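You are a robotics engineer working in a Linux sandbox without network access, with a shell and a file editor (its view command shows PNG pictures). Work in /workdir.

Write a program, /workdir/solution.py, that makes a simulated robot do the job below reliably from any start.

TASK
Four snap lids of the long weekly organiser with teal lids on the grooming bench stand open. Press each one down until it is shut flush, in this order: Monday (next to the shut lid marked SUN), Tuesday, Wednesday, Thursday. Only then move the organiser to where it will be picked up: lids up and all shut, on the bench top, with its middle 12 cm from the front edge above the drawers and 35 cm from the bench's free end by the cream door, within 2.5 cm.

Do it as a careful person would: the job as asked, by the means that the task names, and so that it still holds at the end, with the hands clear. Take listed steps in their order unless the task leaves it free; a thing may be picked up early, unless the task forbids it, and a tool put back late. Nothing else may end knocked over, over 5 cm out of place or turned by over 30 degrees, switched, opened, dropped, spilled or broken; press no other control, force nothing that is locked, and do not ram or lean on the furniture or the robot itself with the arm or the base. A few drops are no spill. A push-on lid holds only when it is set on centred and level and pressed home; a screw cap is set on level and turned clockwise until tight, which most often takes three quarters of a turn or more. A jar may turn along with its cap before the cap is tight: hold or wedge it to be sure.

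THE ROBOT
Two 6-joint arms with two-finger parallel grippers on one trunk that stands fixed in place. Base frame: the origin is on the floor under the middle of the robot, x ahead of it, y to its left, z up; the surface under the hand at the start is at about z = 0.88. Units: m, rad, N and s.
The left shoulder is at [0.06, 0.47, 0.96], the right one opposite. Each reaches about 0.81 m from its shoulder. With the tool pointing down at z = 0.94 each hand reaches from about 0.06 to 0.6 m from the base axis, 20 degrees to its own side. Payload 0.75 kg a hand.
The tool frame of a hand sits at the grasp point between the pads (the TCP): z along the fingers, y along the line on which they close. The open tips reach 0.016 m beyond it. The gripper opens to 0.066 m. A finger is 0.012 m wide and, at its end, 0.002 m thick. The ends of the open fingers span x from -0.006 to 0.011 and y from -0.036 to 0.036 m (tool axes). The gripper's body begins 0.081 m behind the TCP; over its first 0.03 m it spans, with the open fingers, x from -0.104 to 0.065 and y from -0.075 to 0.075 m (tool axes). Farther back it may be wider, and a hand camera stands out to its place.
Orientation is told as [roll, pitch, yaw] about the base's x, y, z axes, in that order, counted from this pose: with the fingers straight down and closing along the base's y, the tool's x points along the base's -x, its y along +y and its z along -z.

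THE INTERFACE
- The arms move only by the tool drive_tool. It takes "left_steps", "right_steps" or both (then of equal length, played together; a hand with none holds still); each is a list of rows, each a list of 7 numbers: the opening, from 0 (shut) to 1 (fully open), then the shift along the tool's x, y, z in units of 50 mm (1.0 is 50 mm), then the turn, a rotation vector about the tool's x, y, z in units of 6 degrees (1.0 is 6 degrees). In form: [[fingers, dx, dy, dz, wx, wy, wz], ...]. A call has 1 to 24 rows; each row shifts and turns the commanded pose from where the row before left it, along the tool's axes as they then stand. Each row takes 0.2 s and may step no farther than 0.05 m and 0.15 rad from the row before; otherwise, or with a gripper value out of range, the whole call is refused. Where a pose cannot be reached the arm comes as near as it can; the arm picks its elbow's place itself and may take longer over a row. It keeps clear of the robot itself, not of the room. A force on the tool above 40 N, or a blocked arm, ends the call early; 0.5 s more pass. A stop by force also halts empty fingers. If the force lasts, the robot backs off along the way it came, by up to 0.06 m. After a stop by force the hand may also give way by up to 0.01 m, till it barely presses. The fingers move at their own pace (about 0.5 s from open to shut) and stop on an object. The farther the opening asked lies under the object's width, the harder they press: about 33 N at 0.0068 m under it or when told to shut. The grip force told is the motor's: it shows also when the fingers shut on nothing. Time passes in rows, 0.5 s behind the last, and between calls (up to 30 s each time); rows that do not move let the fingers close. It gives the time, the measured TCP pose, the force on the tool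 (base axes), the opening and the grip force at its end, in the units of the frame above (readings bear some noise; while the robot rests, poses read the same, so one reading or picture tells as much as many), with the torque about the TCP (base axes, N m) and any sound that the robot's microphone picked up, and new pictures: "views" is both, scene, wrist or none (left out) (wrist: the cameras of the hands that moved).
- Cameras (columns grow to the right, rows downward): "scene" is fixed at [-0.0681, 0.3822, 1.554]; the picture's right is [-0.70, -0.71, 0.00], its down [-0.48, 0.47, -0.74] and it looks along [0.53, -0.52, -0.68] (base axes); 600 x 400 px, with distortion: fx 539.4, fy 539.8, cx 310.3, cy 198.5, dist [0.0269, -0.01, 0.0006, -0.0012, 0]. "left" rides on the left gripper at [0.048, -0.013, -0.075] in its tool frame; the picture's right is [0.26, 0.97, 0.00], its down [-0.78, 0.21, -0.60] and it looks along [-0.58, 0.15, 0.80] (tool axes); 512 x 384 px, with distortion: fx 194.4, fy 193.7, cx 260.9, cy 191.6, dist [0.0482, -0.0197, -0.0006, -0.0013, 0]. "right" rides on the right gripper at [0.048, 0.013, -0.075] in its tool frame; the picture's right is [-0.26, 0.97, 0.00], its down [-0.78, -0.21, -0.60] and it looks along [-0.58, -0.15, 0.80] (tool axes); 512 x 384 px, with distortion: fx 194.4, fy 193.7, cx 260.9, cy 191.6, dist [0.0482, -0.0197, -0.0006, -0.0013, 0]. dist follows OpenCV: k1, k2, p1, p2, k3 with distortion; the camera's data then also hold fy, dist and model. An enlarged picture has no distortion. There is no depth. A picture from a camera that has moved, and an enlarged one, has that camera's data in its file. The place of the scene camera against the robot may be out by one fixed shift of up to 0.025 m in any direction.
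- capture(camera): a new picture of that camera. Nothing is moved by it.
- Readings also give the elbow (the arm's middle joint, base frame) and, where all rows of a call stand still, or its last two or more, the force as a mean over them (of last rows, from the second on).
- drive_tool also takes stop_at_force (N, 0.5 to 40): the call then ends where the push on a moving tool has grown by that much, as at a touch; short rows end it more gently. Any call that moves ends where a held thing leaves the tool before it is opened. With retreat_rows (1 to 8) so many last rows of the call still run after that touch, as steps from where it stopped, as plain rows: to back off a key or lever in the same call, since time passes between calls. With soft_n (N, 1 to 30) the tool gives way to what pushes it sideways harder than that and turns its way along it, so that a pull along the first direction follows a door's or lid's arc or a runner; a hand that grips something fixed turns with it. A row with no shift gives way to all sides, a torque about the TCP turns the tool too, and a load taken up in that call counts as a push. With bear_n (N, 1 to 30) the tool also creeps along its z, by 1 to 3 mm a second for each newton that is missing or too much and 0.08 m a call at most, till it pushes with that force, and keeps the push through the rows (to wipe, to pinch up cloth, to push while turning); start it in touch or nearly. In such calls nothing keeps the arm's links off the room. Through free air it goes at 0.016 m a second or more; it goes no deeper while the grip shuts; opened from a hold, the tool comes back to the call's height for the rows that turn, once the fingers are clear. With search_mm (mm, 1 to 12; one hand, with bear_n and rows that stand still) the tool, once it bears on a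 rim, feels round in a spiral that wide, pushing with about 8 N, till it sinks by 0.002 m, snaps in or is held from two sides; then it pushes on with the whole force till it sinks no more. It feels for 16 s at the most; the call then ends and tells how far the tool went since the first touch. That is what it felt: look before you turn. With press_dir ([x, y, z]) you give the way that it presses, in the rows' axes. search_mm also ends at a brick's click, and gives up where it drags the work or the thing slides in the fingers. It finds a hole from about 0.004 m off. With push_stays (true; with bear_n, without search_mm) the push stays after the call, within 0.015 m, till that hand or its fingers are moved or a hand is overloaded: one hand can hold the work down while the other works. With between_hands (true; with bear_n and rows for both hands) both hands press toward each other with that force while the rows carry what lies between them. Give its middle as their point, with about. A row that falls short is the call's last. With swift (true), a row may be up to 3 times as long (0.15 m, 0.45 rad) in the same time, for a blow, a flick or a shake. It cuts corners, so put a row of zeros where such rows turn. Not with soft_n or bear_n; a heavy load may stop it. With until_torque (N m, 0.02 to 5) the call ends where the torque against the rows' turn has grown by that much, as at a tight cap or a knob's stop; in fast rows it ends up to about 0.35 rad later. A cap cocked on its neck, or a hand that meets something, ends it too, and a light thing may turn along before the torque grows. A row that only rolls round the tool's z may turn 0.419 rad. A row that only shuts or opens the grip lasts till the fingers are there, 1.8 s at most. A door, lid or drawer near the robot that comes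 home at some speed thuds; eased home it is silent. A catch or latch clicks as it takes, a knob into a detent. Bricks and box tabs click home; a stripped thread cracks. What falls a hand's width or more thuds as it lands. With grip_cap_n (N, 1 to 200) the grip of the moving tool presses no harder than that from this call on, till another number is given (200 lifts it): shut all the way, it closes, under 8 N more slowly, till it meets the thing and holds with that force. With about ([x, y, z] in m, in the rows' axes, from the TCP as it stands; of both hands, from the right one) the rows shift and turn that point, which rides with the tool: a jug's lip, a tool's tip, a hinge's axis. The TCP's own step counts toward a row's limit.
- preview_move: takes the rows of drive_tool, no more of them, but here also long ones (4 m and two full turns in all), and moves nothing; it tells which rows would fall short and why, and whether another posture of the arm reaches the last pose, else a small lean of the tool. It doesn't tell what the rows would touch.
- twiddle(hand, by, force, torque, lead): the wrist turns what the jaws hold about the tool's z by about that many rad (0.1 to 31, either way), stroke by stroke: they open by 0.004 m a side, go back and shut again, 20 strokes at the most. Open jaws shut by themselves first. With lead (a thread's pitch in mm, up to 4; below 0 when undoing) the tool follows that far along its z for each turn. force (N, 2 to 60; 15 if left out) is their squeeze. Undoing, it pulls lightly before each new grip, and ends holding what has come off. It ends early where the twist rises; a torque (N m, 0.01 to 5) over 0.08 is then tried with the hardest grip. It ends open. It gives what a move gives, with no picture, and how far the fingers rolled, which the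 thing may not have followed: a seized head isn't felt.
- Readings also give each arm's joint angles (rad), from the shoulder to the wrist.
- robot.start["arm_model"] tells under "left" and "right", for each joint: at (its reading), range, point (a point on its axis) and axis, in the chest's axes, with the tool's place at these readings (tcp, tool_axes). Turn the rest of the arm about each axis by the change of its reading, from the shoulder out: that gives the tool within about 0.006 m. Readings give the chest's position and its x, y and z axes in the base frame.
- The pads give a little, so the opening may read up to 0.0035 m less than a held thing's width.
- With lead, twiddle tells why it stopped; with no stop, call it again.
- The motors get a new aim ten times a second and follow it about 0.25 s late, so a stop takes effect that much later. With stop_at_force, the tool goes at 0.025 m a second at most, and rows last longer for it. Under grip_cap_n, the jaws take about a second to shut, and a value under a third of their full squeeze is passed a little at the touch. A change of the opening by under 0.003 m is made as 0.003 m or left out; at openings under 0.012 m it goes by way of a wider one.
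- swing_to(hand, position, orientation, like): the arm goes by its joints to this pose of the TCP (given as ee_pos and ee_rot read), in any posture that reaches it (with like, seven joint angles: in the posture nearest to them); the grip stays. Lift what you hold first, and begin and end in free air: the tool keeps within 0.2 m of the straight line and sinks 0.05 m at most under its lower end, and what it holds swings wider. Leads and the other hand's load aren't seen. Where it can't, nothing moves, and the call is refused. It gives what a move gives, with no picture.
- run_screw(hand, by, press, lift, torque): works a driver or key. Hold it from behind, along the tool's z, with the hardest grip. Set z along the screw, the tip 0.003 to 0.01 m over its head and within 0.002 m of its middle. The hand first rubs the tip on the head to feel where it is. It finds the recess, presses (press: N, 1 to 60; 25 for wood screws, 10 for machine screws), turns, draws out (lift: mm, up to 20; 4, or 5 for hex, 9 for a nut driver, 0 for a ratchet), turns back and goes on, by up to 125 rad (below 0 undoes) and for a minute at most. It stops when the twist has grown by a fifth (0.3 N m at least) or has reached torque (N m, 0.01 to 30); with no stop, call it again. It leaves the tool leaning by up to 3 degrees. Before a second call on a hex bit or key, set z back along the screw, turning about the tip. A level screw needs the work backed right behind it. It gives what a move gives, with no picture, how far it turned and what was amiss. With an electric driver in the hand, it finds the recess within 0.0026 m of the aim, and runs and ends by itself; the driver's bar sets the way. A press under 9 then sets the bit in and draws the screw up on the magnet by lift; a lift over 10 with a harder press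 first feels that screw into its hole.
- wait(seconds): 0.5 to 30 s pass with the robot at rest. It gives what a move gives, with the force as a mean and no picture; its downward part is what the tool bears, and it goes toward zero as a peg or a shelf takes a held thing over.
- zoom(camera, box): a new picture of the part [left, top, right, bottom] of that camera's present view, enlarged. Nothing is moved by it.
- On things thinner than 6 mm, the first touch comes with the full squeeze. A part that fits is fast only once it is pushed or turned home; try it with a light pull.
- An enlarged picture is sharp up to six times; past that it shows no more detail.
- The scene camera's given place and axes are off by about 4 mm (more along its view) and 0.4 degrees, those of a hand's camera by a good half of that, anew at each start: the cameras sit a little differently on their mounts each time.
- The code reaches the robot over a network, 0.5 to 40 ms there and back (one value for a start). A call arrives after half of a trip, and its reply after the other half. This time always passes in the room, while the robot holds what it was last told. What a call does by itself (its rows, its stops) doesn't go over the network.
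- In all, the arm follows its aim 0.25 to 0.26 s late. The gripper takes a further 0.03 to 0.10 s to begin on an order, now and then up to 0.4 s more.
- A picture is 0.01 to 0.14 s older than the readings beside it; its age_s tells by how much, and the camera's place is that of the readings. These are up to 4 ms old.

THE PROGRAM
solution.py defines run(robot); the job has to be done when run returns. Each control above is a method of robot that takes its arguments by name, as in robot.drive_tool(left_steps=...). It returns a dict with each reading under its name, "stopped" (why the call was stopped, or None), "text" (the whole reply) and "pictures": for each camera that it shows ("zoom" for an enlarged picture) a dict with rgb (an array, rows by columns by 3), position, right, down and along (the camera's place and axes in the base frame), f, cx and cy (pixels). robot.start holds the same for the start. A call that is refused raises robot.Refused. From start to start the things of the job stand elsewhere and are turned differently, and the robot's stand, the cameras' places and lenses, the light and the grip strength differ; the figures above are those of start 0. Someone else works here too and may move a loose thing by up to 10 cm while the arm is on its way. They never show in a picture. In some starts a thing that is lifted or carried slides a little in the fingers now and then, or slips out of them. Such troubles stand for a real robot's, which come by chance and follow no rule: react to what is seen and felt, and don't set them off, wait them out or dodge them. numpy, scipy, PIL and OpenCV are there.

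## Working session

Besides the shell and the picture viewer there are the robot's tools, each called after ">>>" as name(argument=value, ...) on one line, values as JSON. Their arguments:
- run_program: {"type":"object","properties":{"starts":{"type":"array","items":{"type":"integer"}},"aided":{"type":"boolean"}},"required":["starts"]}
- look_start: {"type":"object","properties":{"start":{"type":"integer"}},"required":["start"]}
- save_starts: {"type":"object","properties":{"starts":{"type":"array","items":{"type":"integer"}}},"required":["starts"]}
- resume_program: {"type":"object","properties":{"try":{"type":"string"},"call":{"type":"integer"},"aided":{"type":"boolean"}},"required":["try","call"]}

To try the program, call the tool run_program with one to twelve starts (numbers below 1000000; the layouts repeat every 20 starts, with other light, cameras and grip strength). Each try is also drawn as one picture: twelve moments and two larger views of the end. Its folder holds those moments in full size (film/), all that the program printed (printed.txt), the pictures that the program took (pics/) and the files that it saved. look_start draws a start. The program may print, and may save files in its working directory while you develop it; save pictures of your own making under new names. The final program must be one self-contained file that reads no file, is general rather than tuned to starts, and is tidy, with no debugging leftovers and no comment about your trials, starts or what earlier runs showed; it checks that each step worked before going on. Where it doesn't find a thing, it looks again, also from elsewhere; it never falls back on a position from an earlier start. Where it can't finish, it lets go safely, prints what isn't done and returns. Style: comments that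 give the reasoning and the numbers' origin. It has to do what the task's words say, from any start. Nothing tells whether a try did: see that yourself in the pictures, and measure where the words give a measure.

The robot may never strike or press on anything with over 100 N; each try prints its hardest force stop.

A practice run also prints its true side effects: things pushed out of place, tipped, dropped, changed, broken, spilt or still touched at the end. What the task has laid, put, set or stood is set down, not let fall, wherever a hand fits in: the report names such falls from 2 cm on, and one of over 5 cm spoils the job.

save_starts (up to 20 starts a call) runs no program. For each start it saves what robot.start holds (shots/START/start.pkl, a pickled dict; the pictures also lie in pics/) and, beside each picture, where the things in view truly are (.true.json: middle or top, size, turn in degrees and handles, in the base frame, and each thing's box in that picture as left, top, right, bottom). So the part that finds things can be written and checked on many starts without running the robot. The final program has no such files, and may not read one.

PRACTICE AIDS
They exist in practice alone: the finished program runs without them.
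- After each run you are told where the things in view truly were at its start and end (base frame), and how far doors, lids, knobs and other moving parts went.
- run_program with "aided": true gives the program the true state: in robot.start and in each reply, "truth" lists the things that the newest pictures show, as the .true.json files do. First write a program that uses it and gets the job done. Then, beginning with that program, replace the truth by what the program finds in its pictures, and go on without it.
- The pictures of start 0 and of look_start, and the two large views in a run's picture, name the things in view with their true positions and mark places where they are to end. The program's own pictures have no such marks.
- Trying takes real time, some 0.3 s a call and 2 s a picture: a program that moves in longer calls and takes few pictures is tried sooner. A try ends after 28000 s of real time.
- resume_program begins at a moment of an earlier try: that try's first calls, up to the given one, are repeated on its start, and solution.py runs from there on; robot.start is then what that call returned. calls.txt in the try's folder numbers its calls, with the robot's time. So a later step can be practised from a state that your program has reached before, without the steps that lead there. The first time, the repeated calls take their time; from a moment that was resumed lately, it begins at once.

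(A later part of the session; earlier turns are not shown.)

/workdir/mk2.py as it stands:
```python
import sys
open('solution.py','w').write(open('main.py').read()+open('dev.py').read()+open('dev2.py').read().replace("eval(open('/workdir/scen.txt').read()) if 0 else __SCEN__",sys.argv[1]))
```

>>> run_program(starts=[900,909,916], aided=true)

```text
start 900: the program ran to its end; ended at 139 s after 95 calls; force stops 0; side effects: none; picture: runs/024_start900/film.png
truly, at the start (base frame, m): pill organiser monday lid middle [0.416, 0.144, 0.928], turned to 75.0 degrees (shut 0.0, open 120.0); pill organiser tuesday lid middle [0.416, 0.112, 0.928], turned to 75.0 degrees (shut 0.0, open 120.0); pill organiser wednesday lid middle [0.416, 0.08, 0.928], turned to 75.0 degrees (shut 0.0, open 120.0); pill organiser thursday lid middle [0.416, 0.048, 0.928], turned to 75.0 degrees (shut 0.0, open 120.0); pill organiser middle [0.399, 0.08, 0.891], turned -90.0 degrees; grooming bench top [0.55, -0.968, 0.88], turned 180.0 degrees; pill organiser sunday lid middle [0.396, 0.176, 0.904], turned to -0.0 degrees (shut 0.0, open 120.0); pill organiser saturday lid middle [0.396, -0.016, 0.904], turned to -0.0 degrees (shut 0.0, open 120.0); pill organiser friday lid middle [0.396, 0.016, 0.904], turned to -0.0 degrees (shut 0.0, open 120.0); night guard middle [0.555, 0.061, 0.886], turned -160.0 degrees; toothbrush head middle [0.616, -0.025, 1.073], turned -90.0 degrees; electric toothbrush button middle [0.603, -0.025, 0.978], slid to -0.0 (shut 0.0, open 0.003); battery tester test button middle [0.556, -0.152, 0.899], slid to -0.0 (shut 0.0, open 0.003); battery tester middle [0.58, -0.13, 0.894], turned -90.0 degrees; electric toothbrush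 middle [0.62, -0.025, 0.966], turned -90.0 degrees; dental drawer middle [0.445, -0.055, 0.752], slid to 0.0 (shut 0.0, open 0.39)
truly, at the end (base frame, m): pill organiser monday lid middle [0.364, -0.035, 0.904], turned to -0.0 degrees (shut 0.0, open 120.0); pill organiser tuesday lid middle [0.364, -0.067, 0.904], turned to -0.0 degrees (shut 0.0, open 120.0); pill organiser wednesday lid middle [0.365, -0.099, 0.904], turned to -0.0 degrees (shut 0.0, open 120.0); pill organiser thursday lid middle [0.365, -0.131, 0.904], turned to -0.0 degrees (shut 0.0, open 120.0); pill organiser middle [0.368, -0.099, 0.891], turned -90.0 degrees; grooming bench top [0.55, -0.968, 0.88], turned 180.0 degrees; yellow wax tablet middle [0.55, -0.54, 0.886], turned 180.0 degrees; pink wax tablet middle [0.55, -0.49, 0.886], turned 180.0 degrees; gel pot cap middle [0.54, -0.65, 0.898], turned -90.0 degrees; yellow wax tablet middle [0.55, -0.44, 0.886], turned 180.0 degrees; red gel pot middle [0.54, -0.65, 0.89], turned -90.0 degrees; pill organiser saturday lid middle [0.365, -0.195, 0.904], turned to -0.0 degrees (shut 0.0, open 120.0); green aa cell middle [0.55, -0.31, 0.887], turned 176.0 degrees; nails drawer middle [0.445, -0.663, 0.752], slid to 0.0 (shut 0.0, open 0.39); wax warmer dial middle [0.648, -0.472, 0.916], turned to 0.0 degrees (shut 0.0, open 180.0); gel brush middle [0.55, -0.761, 0.884], turned -85.0 degrees
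truly, parts that move: pill organiser monday lid turns from 0 (shut) to 120 (open) degrees: 75 at the start, 0 to 75 on the way, -0 at the end; pill organiser tuesday lid turns from 0 (shut) to 120 (open) degrees: 75 at the start, -0 to 75 on the way, -0 at the end; pill organiser wednesday lid turns from 0 (shut) to 120 (open) degrees: 75 at the start, -0 to 75 on the way, -0 at the end; pill organiser thursday lid turns from 0 (shut) to 120 (open) degrees: 75 at the start, -0 to 75 on the way, -0 at the end; pill organiser sunday lid turns from 0 (shut) to 120 (open) degrees: -0 at the start, -0 to -0 on the way, -0 at the end; pill organiser saturday lid turns from 0 (shut) to 120 (open) degrees: -0 at the start, -0 to -0 on the way, -0 at the end; pill organiser friday lid turns from 0 (shut) to 120 (open) degrees: -0 at the start, -0 to -0 on the way, -0 at the end; electric toothbrush button slides from 0 (shut) to 3 (open) mm: -0 at the start, -0 to -0 on the way, -0 at the end
the organiser stands 4 mm from its place, all lids shut

start 909: the program ran to its end; ended at 122 s after 90 calls; force stops 0; side effects: none; picture: runs/024_start909/film.png
truly, at the start (base frame, m): pill organiser monday lid middle [0.443, -0.11, 0.928], turned to 75.0 degrees (shut 0.0, open 120.0); pill organiser tuesday lid middle [0.443, -0.142, 0.928], turned to 75.0 degrees (shut 0.0, open 120.0); pill organiser wednesday lid middle [0.443, -0.174, 0.928], turned to 75.0 degrees (shut 0.0, open 120.0); pill organiser thursday lid middle [0.443, -0.206, 0.928], turned to 75.0 degrees (shut 0.0, open 120.0); pill organiser middle [0.426, -0.174, 0.891], turned -90.0 degrees; pill organiser saturday lid middle [0.423, -0.27, 0.904], turned to -0.0 degrees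 (shut 0.0, open 120.0); pill organiser friday lid middle [0.423, -0.238, 0.904], turned to -0.0 degrees (shut 0.0, open 120.0); toothbrush head middle [0.616, -0.206, 1.073], turned -90.0 degrees; pill organiser sunday lid middle [0.423, -0.078, 0.904], turned to -0.0 degrees (shut 0.0, open 120.0); electric toothbrush button middle [0.603, -0.206, 0.978], slid to -0.0 (shut 0.0, open 0.003); battery tester test button middle [0.556, -0.302, 0.899], slid to -0.0 (shut 0.0, open 0.003); white aa cell middle [0.55, -0.382, 0.887], turned -175.0 degrees; green aa cell middle [0.55, -0.408, 0.887], turned -178.0 degrees; battery tester middle [0.58, -0.28, 0.894], turned -90.0 degrees; electric toothbrush middle [0.62, -0.206, 0.966], turned -90.0 degrees; white aa cell middle [0.55, -0.434, 0.887], turned 179.0 degrees
truly, at the end (base frame, m): pill organiser monday lid middle [0.366, -0.189, 0.904], turned to -0.0 degrees (shut 0.0, open 120.0); pill organiser tuesday lid middle [0.366, -0.221, 0.904], turned to -0.0 degrees (shut 0.0, open 120.0); pill organiser wednesday lid middle [0.366, -0.253, 0.904], turned to -0.0 degrees (shut 0.0, open 120.0); pill organiser thursday lid middle [0.366, -0.285, 0.904], turned to -0.0 degrees (shut 0.0, open 120.0); pill organiser middle [0.369, -0.253, 0.891], turned -90.0 degrees; pill organiser saturday lid middle [0.366, -0.349, 0.904], turned to -0.0 degrees (shut 0.0, open 120.0); pill organiser friday lid middle [0.366, -0.317, 0.904], turned to -0.0 degrees (shut 0.0, open 120.0); green aa cell middle [0.55, -0.46, 0.887], turned 176.0 degrees; yellow wax tablet middle [0.55, -0.59, 0.886], turned 180.0 degrees; white aa cell middle [0.55, -0.434, 0.887], turned 179.0 degrees; green aa cell middle [0.55, -0.408, 0.887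], turned -178.0 degrees; pink wax tablet middle [0.55, -0.64, 0.886], turned 180.0 degrees; white aa cell middle [0.55, -0.382, 0.887], turned -175.0 degrees; yellow wax tablet middle [0.55, -0.69, 0.886], turned 180.0 degrees; battery tester test button middle [0.556, -0.302, 0.899], slid to -0.0 (shut 0.0, open 0.003); pill organiser sunday lid middle [0.366, -0.157, 0.904], turned to -0.0 degrees (shut 0.0, open 120.0)
truly, parts that move: pill organiser monday lid turns from 0 (shut) to 120 (open) degrees: 75 at the start, -0 to 75 on the way, -0 at the end; pill organiser tuesday lid turns from 0 (shut) to 120 (open) degrees: 75 at the start, -0 to 75 on the way, -0 at the end; pill organiser wednesday lid turns from 0 (shut) to 120 (open) degrees: 75 at the start, -0 to 75 on the way, -0 at the end; pill organiser thursday lid turns from 0 (shut) to 120 (open) degrees: 75 at the start, -0 to 75 on the way, -0 at the end; pill organiser saturday lid turns from 0 (shut) to 120 (open) degrees: -0 at the start, -0 to -0 on the way, -0 at the end; pill organiser friday lid turns from 0 (shut) to 120 (open) degrees: -0 at the start, -0 to -0 on the way, -0 at the end; pill organiser sunday lid turns from 0 (shut) to 120 (open) degrees: -0 at the start, -0 to -0 on the way, -0 at the end; electric toothbrush button slides from 0 (shut) to 3 (open) mm: -0 at the start, -0 to -0 on the way, -0 at the end
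the organiser stands 1 mm from its place, all lids shut

start 916: the program ran to its end; ended at 130 s after 97 calls; force stops 0; side effects: none; picture: runs/024_start916/film.png
truly, at the start (base frame, m): pill organiser monday lid middle [0.466, -0.071, 0.928], turned to 75.0 degrees (shut 0.0, open 120.0); pill organiser tuesday lid middle [0.466, -0.103, 0.928], turned to 75.0 degrees (shut 0.0, open 120.0); pill organiser wednesday lid middle [0.466, -0.135, 0.928], turned to 75.0 degrees (shut 0.0, open 120.0); pill organiser thursday lid middle [0.466, -0.167, 0.928], turned to 75.0 degrees (shut 0.0, open 120.0); pill organiser middle [0.449, -0.135, 0.891], turned -90.0 degrees; pill organiser saturday lid middle [0.446, -0.231, 0.904], turned to -0.0 degrees (shut 0.0, open 120.0); pill organiser friday lid middle [0.446, -0.199, 0.904], turned to -0.0 degrees (shut 0.0, open 120.0); pill organiser sunday lid middle [0.446, -0.039, 0.904], turned to -0.0 degrees (shut 0.0, open 120.0); toothbrush head middle [0.666, -0.214, 1.073], turned -90.0 degrees; electric toothbrush button middle [0.653, -0.214, 0.978], slid to -0.0 (shut 0.0, open 0.003); battery tester test button middle [0.606, -0.302, 0.899], slid to -0.0 (shut 0.0, open 0.003); night guard middle [0.605, -0.128, 0.886], turned -160.0 degrees; battery tester middle [0.63, -0.28, 0.894], turned -90.0 degrees; electric toothbrush middle [0.67, -0.214, 0.966], turned -90.0 degrees; white aa cell middle [0.6, -0.382, 0.887], turned -175.0 degrees; green aa cell middle [0.6, -0.408, 0.887], turned -178.0 degrees
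truly, at the end (base frame, m): pill organiser monday lid middle [0.419, -0.186, 0.904], turned to -0.0 degrees (shut 0.0, open 120.0); pill organiser tuesday lid middle [0.418, -0.218, 0.904], turned to -0.0 degrees (shut 0.0, open 120.0); pill organiser wednesday lid middle [0.418, -0.25, 0.904], turned to -0.0 degrees (shut 0.0, open 120.0); pill organiser thursday lid middle [0.417, -0.282, 0.904], turned to -0.0 degrees (shut 0.0, open 120.0); pill organiser middle [0.421, -0.25, 0.891], turned -91.0 degrees; pill organiser saturday lid middle [0.417, -0.346, 0.904], turned to -0.0 degrees (shut 0.0, open 120.0); pill organiser friday lid middle [0.417, -0.314, 0.904], turned to -0.0 degrees (shut 0.0, open 120.0); green aa cell middle [0.6, -0.46, 0.887], turned 176.0 degrees; yellow wax tablet middle [0.6, -0.59, 0.886], turned -180.0 degrees; white aa cell middle [0.6, -0.434, 0.887], turned 179.0 degrees; green aa cell middle [0.6, -0.408, 0.887], turned -178.0 degrees; pink wax tablet middle [0.6, -0.64, 0.886], turned -180.0 degrees; white aa cell middle [0.6, -0.382, 0.887], turned -175.0 degrees; yellow wax tablet middle [0.6, -0.69, 0.886], turned -180.0 degrees; pill organiser sunday lid middle [0.419, -0.154, 0.904], turned to -0.0 degrees (shut 0.0, open 120.0)
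truly, parts that move: pill organiser monday lid turns from 0 (shut) to 120 (open) degrees: 75 at the start, 0 to 75 on the way, -0 at the end; pill organiser tuesday lid turns from 0 (shut) to 120 (open) degrees: 75 at the start, -0 to 75 on the way, -0 at the end; pill organiser wednesday lid turns from 0 (shut) to 120 (open) degrees: 75 at the start, -0 to 75 on the way, -0 at the end; pill organiser thursday lid turns from 0 (shut) to 120 (open) degrees: 75 at the start, -0 to 75 on the way, -0 at the end; pill organiser saturday lid turns from 0 (shut) to 120 (open) degrees: -0 at the start, -0 to -0 on the way, -0 at the end; pill organiser friday lid turns from 0 (shut) to 120 (open) degrees: -0 at the start, -0 to -0 on the way, -0 at the end; pill organiser sunday lid turns from 0 (shut) to 120 (open) degrees: -0 at the start, -0 to -0 on the way, -0 at the end; electric toothbrush button slides from 0 (shut) to 3 (open) mm: -0 at the start, -0 to -0 on the way, -0 at the end
the organiser stands 2 mm from its place, all lids shut
```

```bash
cd /workdir && python summ.py 024; grep -h -A9 "SEARCH begin" runs/024_start*/dev.txt | cut -c1-200 | head -40; python mk2.py "{-0.022:(3,-0.02,0.03,-30),0.08:(1,0.07,-0.06,15),-0.147:('carry',0.07,0.06,-15),-0.1:('goal',-0.05,-0.08,20),-0.041:(2,0.06,0.07,0)}"
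```

```text
900 end [-2.  1.]  0.0 [ surveyerr [[0.0, -1.0], [1.0, -2.0]] press ['0/13', '1/18', '0/11', '6/28'] moved [[-29.0, -176.0, '0']] FAIL 0 SEARCH 0 nocorner 0 looks 14
909 end [-1. -3.]  0.0 [ surveyerr [[2.0, -1.0], [0.0, -3.0]] press ['1/14', '2/18', '2/17', '3/23'] moved [[-59.0, -82.0, '0']] FAIL 0 SEARCH 0 nocorner 0 looks 14
916 end [1. 0.]  -1.0  surveyerr [[-2.0, -1.0], [1.0, -2.0]] press ['7/15', '3/20', '3/20', '2/16'] moved [[-30.0, -118.0, '-1']] FAIL 0 SEARCH 0 nocorner 0 looks 14
 SEARCH begin
    mv l t3.3 [0.28 0.52 1.08] err [-2.8  0.5 -1. ] F [-8.2 -2.6 -8.5] op 0.0659 q0 -239 a-q [ 22  13 -17 -17   7  23] lag [  0   3 -12  14   2   7] 
    mv r t7.8 [ 0.28 -0.52  1.08] err [-1.5  0.3 -0.7] F [-7.   2.1 -5. ] op 0.0659 q0 -241 a-q [ 23   7 -12 -24  -2  24] lag [  0   3 -12  14   2   7] 
    mv r t12.0 [ 0.3  -0.12  1.08] err [-1.  -1.2  5.4] F [-0.9 -0.8  4.8] op 0.0 q0 1166 a-q [ 4 14 12 -6 -5  4] lag [ 1  3 -3 16  4  8] 
 SEARCH end d [-0.4  1.5 -9.4] 0.1 skew [-3.1 -0.7  0. ] lids [ 0.  74.3 74.5 74.6 74.6  0.   0. ] TRUE [0.399 0.08  0.88 ] 0 tilt 0 [75. 75. 75. 75.]
    mv r t17.6 [ 0.28 -0.52  1.08] err [-1.6 -0.2 -1.5] F [ 2.9 -1.2 -3.4] op 0.0 q0 -241 a-q [ 24 -15 -11 -25   3  20] lag [ 1  3 -3 16  4  8] 
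    mv l t21.7 [0.376 0.145 0.998] err [-0.9  0.2  1.6] F [-6.6  9.  -1.5] op 0.0 q0 997 a-q [-7  7 -8  8 -4 -8] lag [-3  4 -8 15  0  7] 
LOOK l t22.4 lean 30 d [-2.6 -1.4 -5.4] 0.1 skew [ 4.6 -2.5 -3. ] lids [ 0.  73.8 73.8 73.9 74.1  0.   0. ] TRUE [0.399 0.08  0.88 ] 0 tilt 0 [75. 75. 75. 75.] 
    mv l t24.7 [0.429 0.143 0.968] err [-1.   1.9  0.5] F [-11.   10.1  -1.4] op 0.0 q0 863 a-q [ -7  12 -15  11  -5 -11] lag [-3  4 -5 15 -4  8] 
  NEAR [ 1.7 -0.7  0.8] | d [-0.9 -2.1 -4.6] 0.8 skew [ 
--
 SEARCH begin
    mv l t1.9 [0.28 0.52 1.08] err [-2.2  0.7  2.2] F [10.6  0.6  5.5] op 0.0661 q0 -226 a-q [ 4 -9  4 -3  7 -2] lag [  0   3 -12  14   2   7] 
    mv r t4.9 [ 0.28 -0.52  1.08] err [-2.7  0.4 -1.3] F [-8.2  0.1 -8.9] op 0.0661 q0 -228 a-q [ 11  12 -17 -10   6  14] lag [  0   3 -12  14   2   7] 
    mv r t9.0 [ 0.3  -0.12  1.08] err [-1.   0.4  0.6] F [ -7.6 -12.7  -5.9] op 0.0 q0 1171 a-q [-7  1 -2  6 -8 -7] lag [ -3   4 -12  14   2   7] 
 SEARCH end d [ 1.   1.3 -0.7] -0.2 skew [-1.  -1.1  0. ] lids [ 0.  73.6 75.  75.  74.4  0.   0. ] TRUE [ 0.426 -0.174  0.88 ] 0 tilt 0 [75. 75. 75. 75.]
    mv r t12.0 [ 0.405 -0.109  1.006] err [ 0.3 -1.2 -0.5] F [ -9.8 -12.2  -2.6] op 0.0 q0 983 a-q [-6  3 -9  2 -7 -8] lag [ -2   4 -11  14  -1   8] 
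LOOK r t12.7 lean 30 d [ 1.   1.7 -1.9] -0.2 skew [-1.  -1.7 -0. ] lids [ 0.  73.2 73.2 73.2 73.1  0.   0. ] TRUE [ 0.426 -0.174  0.88 ] 0 tilt 0 [75. 75. 75. 75.] 
    mv r t15.2 [ 0.459 -0.108  0.971] err [ 2.1 -0.   1.4] F [-11.6 -13.5  -3.5] op 0.0 q0 871 a-q [-3  3 -6  6 -4 -5] lag [ -1   3 -11  14   1   7] 
  NEAR [-1.   0.5 -1.1] | d [ 0.1  2.3 -3. ] -0.3 skew [
    mv r t17.1 [ 0.459 -0.108  0.944] err [ 0.5 -0.3  0.1] F [2.9 1.6 5.3] op 0.0 q0 871 a-q [ 4  4  9 -3 -4  3] lag [  0   4 -11  14   1   8] 
--
 SEARCH begin
    mv l t4.9 [0.28 0.52 1.08] err [-3.4  1.2 -1.1] F [-6.3 -3.1 -3.5] op 0.0659 q0 -247 a-q [ 31  14 -18 -22   0  26] lag [  0   3 -12  14   2   7] 
    mv r t8.2 [ 0.28 -0.52  1.08] err [-1.3 -0.3 -0.3] F [-7.9  1.  -8. ] op 0.0659 q0 -237 a-q [ 19   7 -10 -17   4  20] lag [  0   3 -12  14   2   7] 
    mv r t12.2 [ 0.3  -0.12  1.08] err [-1.   0.3  1.7] F [-1.7 -2.5  0.7] op 0.0 q0 1173 a-q [-9  3 12  9 -7 -6] lag [ -4   4 -11  14   4   7] 
 SEARCH end d [ 10.5 -14.3   3.9] -1.7 skew [2.8 0.2 0. ] lids [ 0. 75. 75. 75. 75.  0.  0.] TRUE [ 0.449 -0.135  0.88 ] 0 tilt 0 [75. 75. 75. 75.]
    mv r t15.9 [ 0.439 -0.085  1.011] err [-0.7 -1.5  1. ] F [-11.  -15.   -4.5] op 0.0 q0 954 a-q [-6  8 -8 -2 -9 -1] lag [-3  4 -8 15  2  9] 
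LOOK r t16.6 lean 30 d [ 4.7 -8.1  0.6] -1.7 skew [ 2.9 -0.6 -0.4] lids [ 0.  73.3 73.4 73.4 73.3  0.   0. ] TRUE [ 0.449 -0.135  0.88 ] 0 tilt 0 [75. 75. 75. 75.] 
    mv r t19.1 [ 0.488 -0.08   0.974] err [ 1.3 -0.9  0.6] F [-14.  -17.1  -4.2] op 0.0 q0 889 a-q [-5  5 -2 -1 -4 -3] lag [-2  4 -9 15  5  8] 
  NEAR [-1.7  3.2 -0.8] | d [ 3.  -4.9 -0.2] -2.0 skew [
    mv r t21.0 [ 0.488 -0.08   0.947] err [ 0.1 -0.9 -0.3] F [3.4 2.4 5.7] op 0.0 q0 890 a-q [  1   5  13   0 -11   5] lag [ -2   4 -10  15   5   8] 
```

>>> run_program(starts=[806,920,931,938,937], aided=true)

```text
start 806: the program ran to its end; ended at 217 s after 159 calls; force stops 0; side effects: none; picture: runs/025_start806/film.png
truly, at the start (base frame, m): pill organiser monday lid middle [0.47, 0.042, 0.928], turned to 75.0 degrees (shut 0.0, open 120.0); pill organiser tuesday lid middle [0.47, 0.01, 0.928], turned to 75.0 degrees (shut 0.0, open 120.0); pill organiser wednesday lid middle [0.47, -0.022, 0.928], turned to 75.0 degrees (shut 0.0, open 120.0); pill organiser thursday lid middle [0.47, -0.054, 0.928], turned to 75.0 degrees (shut 0.0, open 120.0); pill organiser middle [0.453, -0.022, 0.891], turned -90.0 degrees; pill organiser saturday lid middle [0.45, -0.118, 0.904], turned to -0.0 degrees (shut 0.0, open 120.0); pill organiser friday lid middle [0.45, -0.086, 0.904], turned to -0.0 degrees (shut 0.0, open 120.0); pill organiser sunday lid middle [0.45, 0.074, 0.904], turned to -0.0 degrees (shut 0.0, open 120.0); toothbrush head middle [0.666, -0.138, 1.073], turned -90.0 degrees; electric toothbrush button middle [0.653, -0.138, 0.978], slid to -0.0 (shut 0.0, open 0.003); battery tester test button middle [0.606, -0.252, 0.899], slid to -0.0 (shut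 0.0, open 0.003); night guard middle [0.605, -0.052, 0.886], turned -160.0 degrees; battery tester middle [0.63, -0.23, 0.894], turned -90.0 degrees; electric toothbrush middle [0.67, -0.138, 0.966], turned -90.0 degrees; dental drawer middle [0.495, -0.154, 0.752], slid to 0.0 (shut 0.0, open 0.39); white aa cell middle [0.6, -0.332, 0.887], turned -175.0 degrees
truly, at the end (base frame, m): pill organiser monday lid middle [0.418, -0.133, 0.904], turned to -0.0 degrees (shut 0.0, open 120.0); pill organiser tuesday lid middle [0.418, -0.165, 0.904], turned to -0.0 degrees (shut 0.0, open 120.0); pill organiser wednesday lid middle [0.418, -0.197, 0.904], turned to -0.0 degrees (shut 0.0, open 120.0); pill organiser thursday lid middle [0.418, -0.229, 0.904], turned to -0.0 degrees (shut 0.0, open 120.0); pill organiser middle [0.421, -0.197, 0.891], turned -90.0 degrees; grooming bench top [0.6, -1.068, 0.88], turned -180.0 degrees; pill organiser saturday lid middle [0.417, -0.293, 0.904], turned to -0.0 degrees (shut 0.0, open 120.0); pill organiser friday lid middle [0.417, -0.261, 0.904], turned to -0.0 degrees (shut 0.0, open 120.0); yellow wax tablet middle [0.6, -0.54, 0.886], turned -180.0 degrees; pink wax tablet middle [0.6, -0.59, 0.886], turned -180.0 degrees; green aa cell middle [0.6, -0.41, 0.887], turned 176.0 degrees; yellow wax tablet middle [0.6, -0.64, 0.886], turned -180.0 degrees; white aa cell middle [0.6, -0.384, 0.887], turned 179.0 degrees; green aa cell middle [0.6, -0.358, 0.887], turned -178.0 degrees; white aa cell middle [0.6, -0.332, 0.887], turned -175.0 degrees; gel pot cap middle [0.59, -0.75, 0.898], turned -90.0 degrees
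truly, parts that move: pill organiser monday lid turns from 0 (shut) to 120 (open) degrees: 75 at the start, 0 to 75 on the way, -0 at the end; pill organiser tuesday lid turns from 0 (shut) to 120 (open) degrees: 75 at the start, -0 to 75 on the way, -0 at the end; pill organiser wednesday lid turns from 0 (shut) to 120 (open) degrees: 75 at the start, 0 to 75 on the way, -0 at the end; pill organiser thursday lid turns from 0 (shut) to 120 (open) degrees: 75 at the start, -0 to 75 on the way, -0 at the end; pill organiser saturday lid turns from 0 (shut) to 120 (open) degrees: -0 at the start, -0 to -0 on the way, -0 at the end; pill organiser friday lid turns from 0 (shut) to 120 (open) degrees: -0 at the start, -0 to -0 on the way, -0 at the end; pill organiser sunday lid turns from 0 (shut) to 120 (open) degrees: -0 at the start, -0 to -0 on the way, -0 at the end; electric toothbrush button slides from 0 (shut) to 3 (open) mm: -0 at the start, -0 to -0 on the way, -0 at the end
scenario (3, -0.02, 0.03, -30)
the organiser stands 3 mm from its place, all lids shut

start 920: the program ran to its end; ended at 194 s after 130 calls; force stops 0; side effects: none; picture: runs/025_start920/film.png
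truly, at the start (base frame, m): pill organiser monday lid middle [0.416, 0.144, 0.928], turned to 75.0 degrees (shut 0.0, open 120.0); pill organiser tuesday lid middle [0.416, 0.112, 0.928], turned to 75.0 degrees (shut 0.0, open 120.0); pill organiser wednesday lid middle [0.416, 0.08, 0.928], turned to 75.0 degrees (shut 0.0, open 120.0); pill organiser thursday lid middle [0.416, 0.048, 0.928], turned to 75.0 degrees (shut 0.0, open 120.0); pill organiser middle [0.399, 0.08, 0.891], turned -90.0 degrees; grooming bench top [0.55, -0.968, 0.88], turned 180.0 degrees; pill organiser saturday lid middle [0.396, -0.016, 0.904], turned to -0.0 degrees (shut 0.0, open 120.0); pill organiser friday lid middle [0.396, 0.016, 0.904], turned to -0.0 degrees (shut 0.0, open 120.0); pill organiser sunday lid middle [0.396, 0.176, 0.904], turned to -0.0 degrees (shut 0.0, open 120.0); toothbrush head middle [0.616, -0.025, 1.073], turned -90.0 degrees; electric toothbrush button middle [0.603, -0.025, 0.978], slid to -0.0 (shut 0.0, open 0.003); battery tester test button middle [0.556, -0.152, 0.899], slid to -0.0 (shut 0.0, open 0.003); battery tester middle [0.58, -0.13, 0.894], turned -90.0 degrees; night guard middle [0.555, 0.061, 0.886], turned -160.0 degrees; electric toothbrush middle [0.62, -0.025, 0.966], turned -90.0 degrees; white aa cell middle [0.55, -0.232, 0.887], turned -175.0 degrees
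truly, at the end (base frame, m): pill organiser monday lid middle [0.37, -0.036, 0.904], turned to -0.0 degrees (shut 0.0, open 120.0); pill organiser tuesday lid middle [0.37, -0.068, 0.904], turned to -0.0 degrees (shut 0.0, open 120.0); pill organiser wednesday lid middle [0.37, -0.1, 0.904], turned to -0.0 degrees (shut 0.0, open 120.0); pill organiser thursday lid middle [0.371, -0.132, 0.904], turned to -0.0 degrees (shut 0.0, open 120.0); pill organiser middle [0.373, -0.1, 0.891], turned -90.0 degrees; grooming bench top [0.55, -0.968, 0.88], turned 180.0 degrees; yellow wax tablet middle [0.55, -0.54, 0.886], turned 180.0 degrees; pink wax tablet middle [0.55, -0.49, 0.886], turned 180.0 degrees; gel pot cap middle [0.54, -0.65, 0.898], turned -90.0 degrees; yellow wax tablet middle [0.55, -0.44, 0.886], turned 180.0 degrees; red gel pot middle [0.54, -0.65, 0.89], turned -90.0 degrees; pill organiser saturday lid middle [0.371, -0.196, 0.904], turned to -0.0 degrees (shut 0.0, open 120.0); nails drawer middle [0.445, -0.663, 0.752], slid to 0.0 (shut 0.0, open 0.39); wax warmer dial middle [0.648, -0.472, 0.916], turned to 0.0 degrees (shut 0.0, open 180.0); gel brush middle [0.55, -0.761, 0.884], turned -85.0 degrees; white aa cell middle [0.55, -0.284, 0.887], turned 179.0 degrees
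truly, parts that move: pill organiser monday lid turns from 0 (shut) to 120 (open) degrees: 75 at the start, -0 to 75 on the way, -0 at the end; pill organiser tuesday lid turns from 0 (shut) to 120 (open) degrees: 75 at the start, -0 to 75 on the way, -0 at the end; pill organiser wednesday lid turns from 0 (shut) to 120 (open) degrees: 75 at the start, -0 to 75 on the way, -0 at the end; pill organiser thursday lid turns from 0 (shut) to 120 (open) degrees: 75 at the start, -0 to 75 on the way, -0 at the end; pill organiser saturday lid turns from 0 (shut) to 120 (open) degrees: -0 at the start, -0 to -0 on the way, -0 at the end; pill organiser friday lid turns from 0 (shut) to 120 (open) degrees: -0 at the start, -0 to -0 on the way, -0 at the end; pill organiser sunday lid turns from 0 (shut) to 120 (open) degrees: -0 at the start, -0 to -0 on the way, -0 at the end; electric toothbrush button slides from 0 (shut) to 3 (open) mm: -0 at the start, -0 to -0 on the way, -0 at the end
scenario (1, 0.07, -0.06, 15)
the organiser stands 4 mm from its place, all lids shut

start 931: the program ran to its end; ended at 155 s after 108 calls; force stops 0; side effects: none; picture: runs/025_start931/film.png
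truly, at the start (base frame, m): pill organiser monday lid middle [0.46, -0.083, 0.928], turned to 75.0 degrees (shut 0.0, open 120.0); pill organiser tuesday lid middle [0.46, -0.115, 0.928], turned to 75.0 degrees (shut 0.0, open 120.0); pill organiser wednesday lid middle [0.46, -0.147, 0.928], turned to 75.0 degrees (shut 0.0, open 120.0); pill organiser thursday lid middle [0.46, -0.179, 0.928], turned to 75.0 degrees (shut 0.0, open 120.0); pill organiser middle [0.443, -0.147, 0.891], turned -90.0 degrees; pill organiser saturday lid middle [0.44, -0.243, 0.904], turned to -0.0 degrees (shut 0.0, open 120.0); pill organiser friday lid middle [0.44, -0.211, 0.904], turned to -0.0 degrees (shut 0.0, open 120.0); pill organiser sunday lid middle [0.44, -0.051, 0.904], turned to -0.0 degrees (shut 0.0, open 120.0); battery tester test button middle [0.606, -0.302, 0.899], slid to -0.0 (shut 0.0, open 0.003); electric toothbrush button middle [0.653, -0.19, 0.978], slid to -0.0 (shut 0.0, open 0.003); toothbrush head middle [0.666, -0.19, 1.073], turned -90.0 degrees; white aa cell middle [0.6, -0.382, 0.887], turned -175.0 degrees; battery tester middle [0.63, -0.28, 0.894], turned -90.0 degrees; dental drawer middle [0.495, -0.205, 0.752], slid to 0.0 (shut 0.0, open 0.39); night guard middle [0.605, -0.104, 0.886], turned -160.0 degrees; green aa cell middle [0.6, -0.408, 0.887], turned -178.0 degrees
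truly, at the end (base frame, m): pill organiser monday lid middle [0.426, -0.18, 0.904], turned to -0.0 degrees (shut 0.0, open 120.0); pill organiser tuesday lid middle [0.425, -0.212, 0.904], turned to -0.0 degrees (shut 0.0, open 120.0); pill organiser wednesday lid middle [0.425, -0.244, 0.904], turned to -0.0 degrees (shut 0.0, open 120.0); pill organiser thursday lid middle [0.425, -0.276, 0.904], turned to -0.0 degrees (shut 0.0, open 120.0); pill organiser middle [0.428, -0.244, 0.891], turned -91.0 degrees; grooming bench top [0.6, -1.118, 0.88], turned 180.0 degrees; pill organiser saturday lid middle [0.424, -0.34, 0.904], turned to -0.0 degrees (shut 0.0, open 120.0); pill organiser friday lid middle [0.424, -0.308, 0.904], turned to -0.0 degrees (shut 0.0, open 120.0); green aa cell middle [0.6, -0.46, 0.887], turned 176.0 degrees; yellow wax tablet middle [0.6, -0.59, 0.886], turned 180.0 degrees; white aa cell middle [0.6, -0.434, 0.887], turned 179.0 degrees; green aa cell middle [0.6, -0.408, 0.887], turned -178.0 degrees; pink wax tablet middle [0.6, -0.64, 0.886], turned 180.0 degrees; white aa cell middle [0.6, -0.382, 0.887], turned -175.0 degrees; yellow wax tablet middle [0.6, -0.69, 0.886], turned 180.0 degrees; battery tester test button middle [0.606, -0.302, 0.899], slid to -0.0 (shut 0.0, open 0.003)
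truly, parts that move: pill organiser monday lid turns from 0 (shut) to 120 (open) degrees: 75 at the start, -0 to 75 on the way, -0 at the end; pill organiser tuesday lid turns from 0 (shut) to 120 (open) degrees: 75 at the start, -0 to 75 on the way, -0 at the end; pill organiser wednesday lid turns from 0 (shut) to 120 (open) degrees: 75 at the start, -0 to 75 on the way, -0 at the end; pill organiser thursday lid turns from 0 (shut) to 120 (open) degrees: 75 at the start, -0 to 75 on the way, -0 at the end; pill organiser saturday lid turns from 0 (shut) to 120 (open) degrees: -0 at the start, -0 to -0 on the way, -0 at the end; pill organiser friday lid turns from 0 (shut) to 120 (open) degrees: -0 at the start, -0 to -0 on the way, -0 at the end; pill organiser sunday lid turns from 0 (shut) to 120 (open) degrees: -0 at the start, -0 to -0 on the way, -0 at the end; battery tester test button slides from 0 (shut) to 3 (open) mm: -0 at the start, -0 to -0 on the way, -0 at the end
scenario ('carry', 0.07, 0.06, -15)
the organiser stands 12 mm from its place, all lids shut

start 938: the program ran to its end; ended at 145 s after 111 calls; force stops 0; side effects: none; picture: runs/025_start938/film.png
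truly, at the start (base frame, m): pill organiser monday lid middle [0.43, -0.036, 0.928], turned to 75.0 degrees (shut 0.0, open 120.0); pill organiser tuesday lid middle [0.43, -0.068, 0.928], turned to 75.0 degrees (shut 0.0, open 120.0); pill organiser wednesday lid middle [0.43, -0.1, 0.928], turned to 75.0 degrees (shut 0.0, open 120.0); pill organiser thursday lid middle [0.43, -0.132, 0.928], turned to 75.0 degrees (shut 0.0, open 120.0); pill organiser middle [0.413, -0.1, 0.891], turned -90.0 degrees; pill organiser sunday lid middle [0.41, -0.004, 0.904], turned to -0.0 degrees (shut 0.0, open 120.0); pill organiser saturday lid middle [0.41, -0.196, 0.904], turned to -0.0 degrees (shut 0.0, open 120.0); pill organiser friday lid middle [0.41, -0.164, 0.904], turned to -0.0 degrees (shut 0.0, open 120.0); toothbrush head middle [0.616, -0.177, 1.073], turned -90.0 degrees; electric toothbrush button middle [0.603, -0.177, 0.978], slid to -0.0 (shut 0.0, open 0.003); night guard middle [0.555, -0.091, 0.886], turned -160.0 degrees; battery tester test button middle [0.556, -0.302, 0.899], slid to -0.0 (shut 0.0, open 0.003); electric toothbrush middle [0.62, -0.177, 0.966], turned -90.0 degrees; battery tester middle [0.58, -0.28, 0.894], turned -90.0 degrees; tester bay spring middle [0.604, -0.255, 0.904], slid to -0.0 (shut 0.0, open 0.003); white aa cell middle [0.55, -0.382, 0.887], turned -175.0 degrees
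truly, at the end (base frame, m): pill organiser monday lid middle [0.37, -0.186, 0.904], turned to -0.0 degrees (shut 0.0, open 120.0); pill organiser tuesday lid middle [0.369, -0.218, 0.904], turned to -0.0 degrees (shut 0.0, open 120.0); pill organiser wednesday lid middle [0.369, -0.25, 0.904], turned to -0.0 degrees (shut 0.0, open 120.0); pill organiser thursday lid middle [0.369, -0.282, 0.904], turned to -0.0 degrees (shut 0.0, open 120.0); pill organiser middle [0.372, -0.25, 0.891], turned -90.0 degrees; pill organiser saturday lid middle [0.369, -0.346, 0.904], turned to -0.0 degrees (shut 0.0, open 120.0); pill organiser friday lid middle [0.369, -0.314, 0.904], turned to -0.0 degrees (shut 0.0, open 120.0); green aa cell middle [0.55, -0.46, 0.887], turned 176.0 degrees; yellow wax tablet middle [0.55, -0.59, 0.886], turned 180.0 degrees; white aa cell middle [0.55, -0.434, 0.887], turned 179.0 degrees; green aa cell middle [0.55, -0.408, 0.887], turned -178.0 degrees; pink wax tablet middle [0.55, -0.64, 0.886], turned 180.0 degrees; yellow wax tablet middle [0.55, -0.69, 0.886], turned 180.0 degrees; wax warmer dial middle [0.648, -0.622, 0.916], turned to 0.0 degrees (shut 0.0, open 180.0); pill organiser sunday lid middle [0.37, -0.154, 0.904], turned to -0.0 degrees (shut 0.0, open 120.0); battery tester middle [0.58, -0.28, 0.894], turned -90.0 degrees
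truly, parts that move: pill organiser monday lid turns from 0 (shut) to 120 (open) degrees: 75 at the start, -0 to 75 on the way, -0 at the end; pill organiser tuesday lid turns from 0 (shut) to 120 (open) degrees: 75 at the start, -0 to 75 on the way, -0 at the end; pill organiser wednesday lid turns from 0 (shut) to 120 (open) degrees: 75 at the start, -0 to 75 on the way, -0 at the end; pill organiser thursday lid turns from 0 (shut) to 120 (open) degrees: 75 at the start, -0 to 75 on the way, -0 at the end; pill organiser sunday lid turns from 0 (shut) to 120 (open) degrees: -0 at the start, -0 to -0 on the way, -0 at the end; pill organiser saturday lid turns from 0 (shut) to 120 (open) degrees: -0 at the start, -0 to -0 on the way, -0 at the end; pill organiser friday lid turns from 0 (shut) to 120 (open) degrees: -0 at the start, -0 to -0 on the way, -0 at the end; electric toothbrush button slides from 0 (shut) to 3 (open) mm: -0 at the start, -0 to -0 on the way, -0 at the end
scenario ('goal', -0.05, -0.08, 20)
the organiser stands 2 mm from its place, all lids shut

start 937: the program ran to its end; ended at 245 s after 159 calls; force stops 0; side effects: none; picture: runs/025_start937/film.png
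truly, at the start (base frame, m): pill organiser monday lid middle [0.426, 0.023, 0.928], turned to 75.0 degrees (shut 0.0, open 120.0); pill organiser tuesday lid middle [0.426, -0.009, 0.928], turned to 75.0 degrees (shut 0.0, open 120.0); pill organiser wednesday lid middle [0.426, -0.041, 0.928], turned to 75.0 degrees (shut 0.0, open 120.0); pill organiser thursday lid middle [0.426, -0.073, 0.928], turned to 75.0 degrees (shut 0.0, open 120.0); pill organiser middle [0.409, -0.041, 0.891], turned -90.0 degrees; pill organiser saturday lid middle [0.406, -0.137, 0.904], turned to -0.0 degrees (shut 0.0, open 120.0); pill organiser friday lid middle [0.406, -0.105, 0.904], turned to -0.0 degrees (shut 0.0, open 120.0); pill organiser sunday lid middle [0.406, 0.055, 0.904], turned to -0.0 degrees (shut 0.0, open 120.0); battery tester test button middle [0.556, -0.202, 0.899], slid to -0.0 (shut 0.0, open 0.003); electric toothbrush button middle [0.603, -0.087, 0.978], slid to -0.0 (shut 0.0, open 0.003); white aa cell middle [0.55, -0.282, 0.887], turned -175.0 degrees; toothbrush head middle [0.616, -0.087, 1.073], turned -90.0 degrees; night guard middle [0.555, -0.001, 0.886], turned -160.0 degrees; battery tester middle [0.58, -0.18, 0.894], turned -90.0 degrees; green aa cell middle [0.55, -0.308, 0.887], turned -178.0 degrees; dental drawer middle [0.445, -0.104, 0.752], slid to 0.0 (shut 0.0, open 0.39)
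truly, at the end (base frame, m): pill organiser monday lid middle [0.37, -0.084, 0.904], turned to -0.0 degrees (shut 0.0, open 120.0); pill organiser tuesday lid middle [0.37, -0.116, 0.904], turned to -0.0 degrees (shut 0.0, open 120.0); pill organiser wednesday lid middle [0.37, -0.148, 0.904], turned to -0.0 degrees (shut 0.0, open 120.0); pill organiser thursday lid middle [0.369, -0.18, 0.904], turned to -0.0 degrees (shut 0.0, open 120.0); pill organiser middle [0.373, -0.148, 0.891], turned -90.0 degrees; pink wax tablet middle [0.55, -0.54, 0.886], turned -180.0 degrees; yellow wax tablet middle [0.55, -0.49, 0.886], turned -180.0 degrees; yellow wax tablet middle [0.55, -0.59, 0.886], turned -180.0 degrees; pill organiser saturday lid middle [0.369, -0.244, 0.904], turned to -0.0 degrees (shut 0.0, open 120.0); gel pot cap middle [0.54, -0.7, 0.898], turned -90.0 degrees; pill organiser friday lid middle [0.369, -0.212, 0.904], turned to -0.0 degrees (shut 0.0, open 120.0); green aa cell middle [0.55, -0.36, 0.887], turned 176.0 degrees; red gel pot middle [0.54, -0.7, 0.89], turned -90.0 degrees; white aa cell middle [0.55, -0.334, 0.887], turned 179.0 degrees; green aa cell middle [0.55, -0.308, 0.887], turned -178.0 degrees; wax warmer dial middle [0.648, -0.522, 0.916], turned to 0.0 degrees (shut 0.0, open 180.0)
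truly, parts that move: pill organiser monday lid turns from 0 (shut) to 120 (open) degrees: 75 at the start, -0 to 75 on the way, -0 at the end; pill organiser tuesday lid turns from 0 (shut) to 120 (open) degrees: 75 at the start, -0 to 75 on the way, -0 at the end; pill organiser wednesday lid turns from 0 (shut) to 120 (open) degrees: 75 at the start, -0 to 75 on the way, -0 at the end; pill organiser thursday lid turns from 0 (shut) to 120 (open) degrees: 75 at the start, -0 to 75 on the way, -0 at the end; pill organiser saturday lid turns from 0 (shut) to 120 (open) degrees: -0 at the start, -0 to -0 on the way, -0 at the end; pill organiser friday lid turns from 0 (shut) to 120 (open) degrees: -0 at the start, -0 to -0 on the way, -0 at the end; pill organiser sunday lid turns from 0 (shut) to 120 (open) degrees: -0 at the start, -0 to -0 on the way, -0 at the end; battery tester test button slides from 0 (shut) to 3 (open) mm: -0 at the start, -0 to -0 on the way, -0 at the end
scenario (2, 0.06, 0.07, 0)
the organiser stands 5 mm from its place, all lids shut
```

```bash
cd /workdir && python summ.py 025; sed -n '/SHOVE end/,$p' runs/025_start937/dev.txt | grep -v "^    mv\|nudge\|HELD" | cut -c1-210 | head -50
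```

```text
806 end [1. 3.]  0.0 [ surveyerr [[3.0, 3.0], [1.0, 0.0]] press ['5/10', '13/22', '2/17', '1/14'] moved [[-20.0, 31.0, '-28'], [-10.0, -202.0, '0']] FAIL 0 SEARCH 0 nocorner 5 looks 29
920 end [3. 0.]  0.0 [ surveyerr [[3.0, -2.0], [-0.0, -2.0]] press ['1/14', '4/20', '2/14', '7/25'] moved [[55.0, -68.0, '17'], [-83.0, -112.0, '0']] FAIL 0 SEARCH 0 nocorner 0 looks 18
931 end [8. 6.]  -1.0  surveyerr [[2.0, -0.0], [0.0, -3.0]] press ['2/21', '3/23', '3/24', '2/22'] moved [[70.0, 60.0, '-14'], [-90.0, -163.0, '-1']] FAIL 0 SEARCH 0 nocorner 0 looks 17
937 end [3. 2.]  0.0 [ surveyerr [[1.0, -1.0], [-3.0, -0.0], [1.0, -2.0]] press ['7/26', '5/23', '6/22', '3/13'] moved [[62.0, 73.0, '1'], [-97.0, -177.0, '0']] FAIL 0 SEARCH 0 nocorner 1 looks 22
938 end [2. 0.]  0.0 [ surveyerr [[1.0, -0.0], [0.0, -1.0]] press ['4/11', '2/19', '2/20', '3/22'] moved [[-50.0, -81.0, '22'], [8.0, -72.0, '0']] FAIL 0 SEARCH 0 nocorner 0 looks 16
 SHOVE end
LOOK r t65.7 lean 35 d [ 8.  -9.1  2.2] -0.6 skew [ 2.6 -1.6  0.8] lids [ 0.   0.  73.3 73.3 73.3  0.   0. ] TRUE [0.47 0.03 0.88] 1 tilt 0 [-0. 75. 75. 75.] 
LOOK l t76.8 lean 31 d [  2.6 -11.3   5.8] -0.6 skew [ 3.8  0.3 -0.4] lids [ 0.   0.  72.7 72.8 72.7  0.   0. ] TRUE [0.47 0.03 0.88] 1 tilt 0 [-0. 75. 75. 75.] 
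  NEAR [-0.3  0.5 -2. ] | d [  2.3 -10.9   3.8] -0.4 ske
      ! 87.9 None ['heard: click'] [ 7.4 -9.5 22.8]
  PRESS steps 5 F [ 7.4 -9.5 22.8] drift [ 0.8 -1.5 -2. ] click True tip [-12.2  28.9  29.6]
LOOK l t91.2 lean 31 d [  3.1 -12.4   6.3] -0.6 skew [ 3.7 -0.1 -0.4] lids [ 0.   0.   0.  72.5 72.4  0.   0. ] TRUE [0.471 0.03  0.88 ] 1 tilt 0 [-0. -0. 75. 75.] 
Tuesday is shut
LOOK l t93.5 lean 36 d [  3.1 -11.5   7.8] -0.3 skew [ 3.7 -0.3 -0.4] lids [ 0.   0.   0.  72.5 72.3  0.   0. ] TRUE [0.471 0.03  0.88 ] 1 tilt 0 [-0. -0. 75. 75.] 
  NEAR [-1.   0.3 -2.3] | d [  2.1 -11.2   5.5] -0.1 ske
      ! 105.5 None ['heard: click'] [ 4.3 -8.3 22. ]
  PRESS steps 6 F [ 4.3 -8.3 22. ] drift [ 0.3 -1.8 -2.3] click True tip [-13.9  -4.9  29.4]
LOOK l t108.8 lean 36 d [  2.4 -11.9   8. ] 0.2 skew [ 3.6 -0.5 -0.4] lids [ 0.   0.   0.   0.  72.2  0.   0. ] TRUE [0.472 0.028 0.88 ] 0 tilt 0 [-0. -0. -0. 75.] 
Wednesday is shut
LOOK l t111.3 lean 44 d [ -3.4 -14.1   8. ] -0.1 skew [ 4.  -0.5  0.7] lids [ 0.  0.  0.  0. 73.  0.  0.] TRUE [0.472 0.028 0.88 ] 0 tilt 0 [-0. -0. -0. 75.] 
  NEAR [ 1.1  1.1 -1.1] | d [ -2.4 -13.1   6.9] 0.2 skew
      ! 121.3 None ['heard: click'] [ 2.4 -5.5 12.8]
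  PRESS steps 3 F [ 2.4 -5.5 12.8] drift [ 0.  -1.1 -2. ] click True tip [-13.7 -34.7  28.9]
LOOK l t124.7 lean 44 d [ -2.7 -15.2   8.3] -0.2 skew [ 3.8 -0.4  0.7] lids [0. 0. 0. 0. 0. 0. 0.] TRUE [0.47  0.029 0.88 ] 0 tilt 0 [-0. -0. -0. -0.] 
Thursday is shut
LOOK r t138.1 lean 45 d [ 4.9 -4.  -3.8] -0.4 skew [ 3.2 -1.8 -2. ] lids [0. 0. 0. 0. 0. 0. 0.] TRUE [0.47  0.029 0.88 ] 0 tilt 0 [-0. -0. -0. -0.] 
  CORNER (array([0.255, 0.195, 0.876]), np.float64(-0.2), array([ 3. , -1.5, -2. ])) [63, 60]
LOOK r t140.4 lean 45 d [ 2.6 -4.9 -4.2] -0.3 skew [ 2.9 -1.2 -2. ] lids [0. 0. 0. 0. 0. 0. 0.] TRUE [0.47  0.029 0.88 ] 0 tilt 0 [-0. -0. -0. -0.] 
  CORNER None [0, 56]
LOOK r t142.3 lean 45 d [ 3.5  0.7 -2.8] -0.3 skew [ 4.2 -1.6 -2. ] lids [0. 0. 0. 0. 0. 0. 0.] TRUE [0.47  0.029 0.88 ] 0 tilt 0 [-0. -0. -0. -0.] 
  CORNER (array([0.255, 0.193, 0.877]), np.float64(0.3), array([ 2.8, -2.1, -2. ])) [37, 57]
GOAL [ 0.3761 -0.156   0.8766] 0.3 rel [ -99.  -179.9]
LOOK r t145.2 lean 30 d [ 2.5 -4.2 -2.7] -0.4 skew [ 2.9 -0.9 -1.7] lids [0. 0. 0. 0. 0. 0. 0.] TRUE [0.47  0.029 0.88 ] 0 tilt 0 [-0. -0. -0. -0.] 
LOOK l t165.5 lean 36 d [  2.7 -12.    7.6] -0.4 skew [ 3.5 -0.4 -0.8] lids [0. 0. 0. 0. 0. 0. 0.] TRUE [0.47  0.029 0.88 ] 0 tilt 0 [-0. -0. -0. -0.] 
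LOOK r t179.2 lean 45 d [ 3.5 -0.6 -3. ] -0.4 skew [ 3.9 -1.4 -2.1] lids [0. 0. 0. 0. 0. 0. 0.] TRUE [0.47  0.029 0.88 ] 0 tilt 0 [-0. -0. -0. -0.] 
  CORNER (array([0.256, 0.195, 0.876]), np.float64(-0.2), array([ 2.9, -1.6, -2.1])) [67, 61]
LOOK r t181.5 lean 45 d [ 3.  -5.9 -3.8] -0.4 skew [ 2.7 -1.4 -2.1] lids [0. 0. 0. 0. 0. 0. 0.] TRUE [0.47  0.029 0.88 ] 0 tilt 0 [-0. -0. -0. -0.] 
  CORNER (array([0.249, 0.195, 0.876]), np.float64(-0.2), array([ 2.9, -1.5, -2.1])) [25, 55]
GOAL [ 0.3704 -0.1556  0.8762] -0.2 rel [-103.1 -179.5]
LOOK l t195.6 lean 30 d [ 1.1 -4.  -5. ] -0.2 skew [ 1.5  1.1 -3.4] lids [0. 0. 0. 0. 0. 0. 0.] TRUE [0.47  0.029 0.88 ] 0 tilt 0 [-0. -0. -0. -0.] 
LOOK r t228.8 lean 30 d [ 8.6 -9.5  1.4] -0.7 skew [ 2.6 -2.4  0.5] lids [0. 0. 0. 0. 0. 0. 0.] TRUE [ 0.373 -0.148  0.88 ] 0 tilt 0 [-0. -0. -0. -0.] 
LOOK r t236.4 lean 45 d [ 8.1 -3.3 -2.6] -0.7 skew [ 2.5 -3.8 -2.3] lids [0. 0. 0. 0. 0. 0. 0.] TRUE [ 0.373 -0.148  0.88 ] 0 tilt 0 [-0. -0. -0. -0.] 
  CORNER (array([0.251, 0.195, 0.877]), np.float64(-0.0), array([ 2.4, -1.5, -2.3])) [136, 40]
LOOK r t238.7 lean 45 d [ 3.9 -5.7 -1.4] -0.5 skew [ 1.8 -2.9 -2.3] lids [0. 0. 0. 0. 0. 0. 0.] TRUE [ 0.373 -0.148  0.88 ] 0 tilt 0 [-0. -0. -0. -0.] 
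  CORNER (array([0.25 , 0.194, 0.877]), np.float64(0.1), array([ 2.3, -1.7, -2.3])) [126, 36]
GOAL [ 0.3711 -0.1559  0.8773] 0.1 rel [-2.  -4.3]
the organiser stands 5 mm from its place, all lids shut
 END [ 0.373 -0.148  0.88 ] 0.0 [-0. -0. -0. -0. -0. -0. -0.]
```

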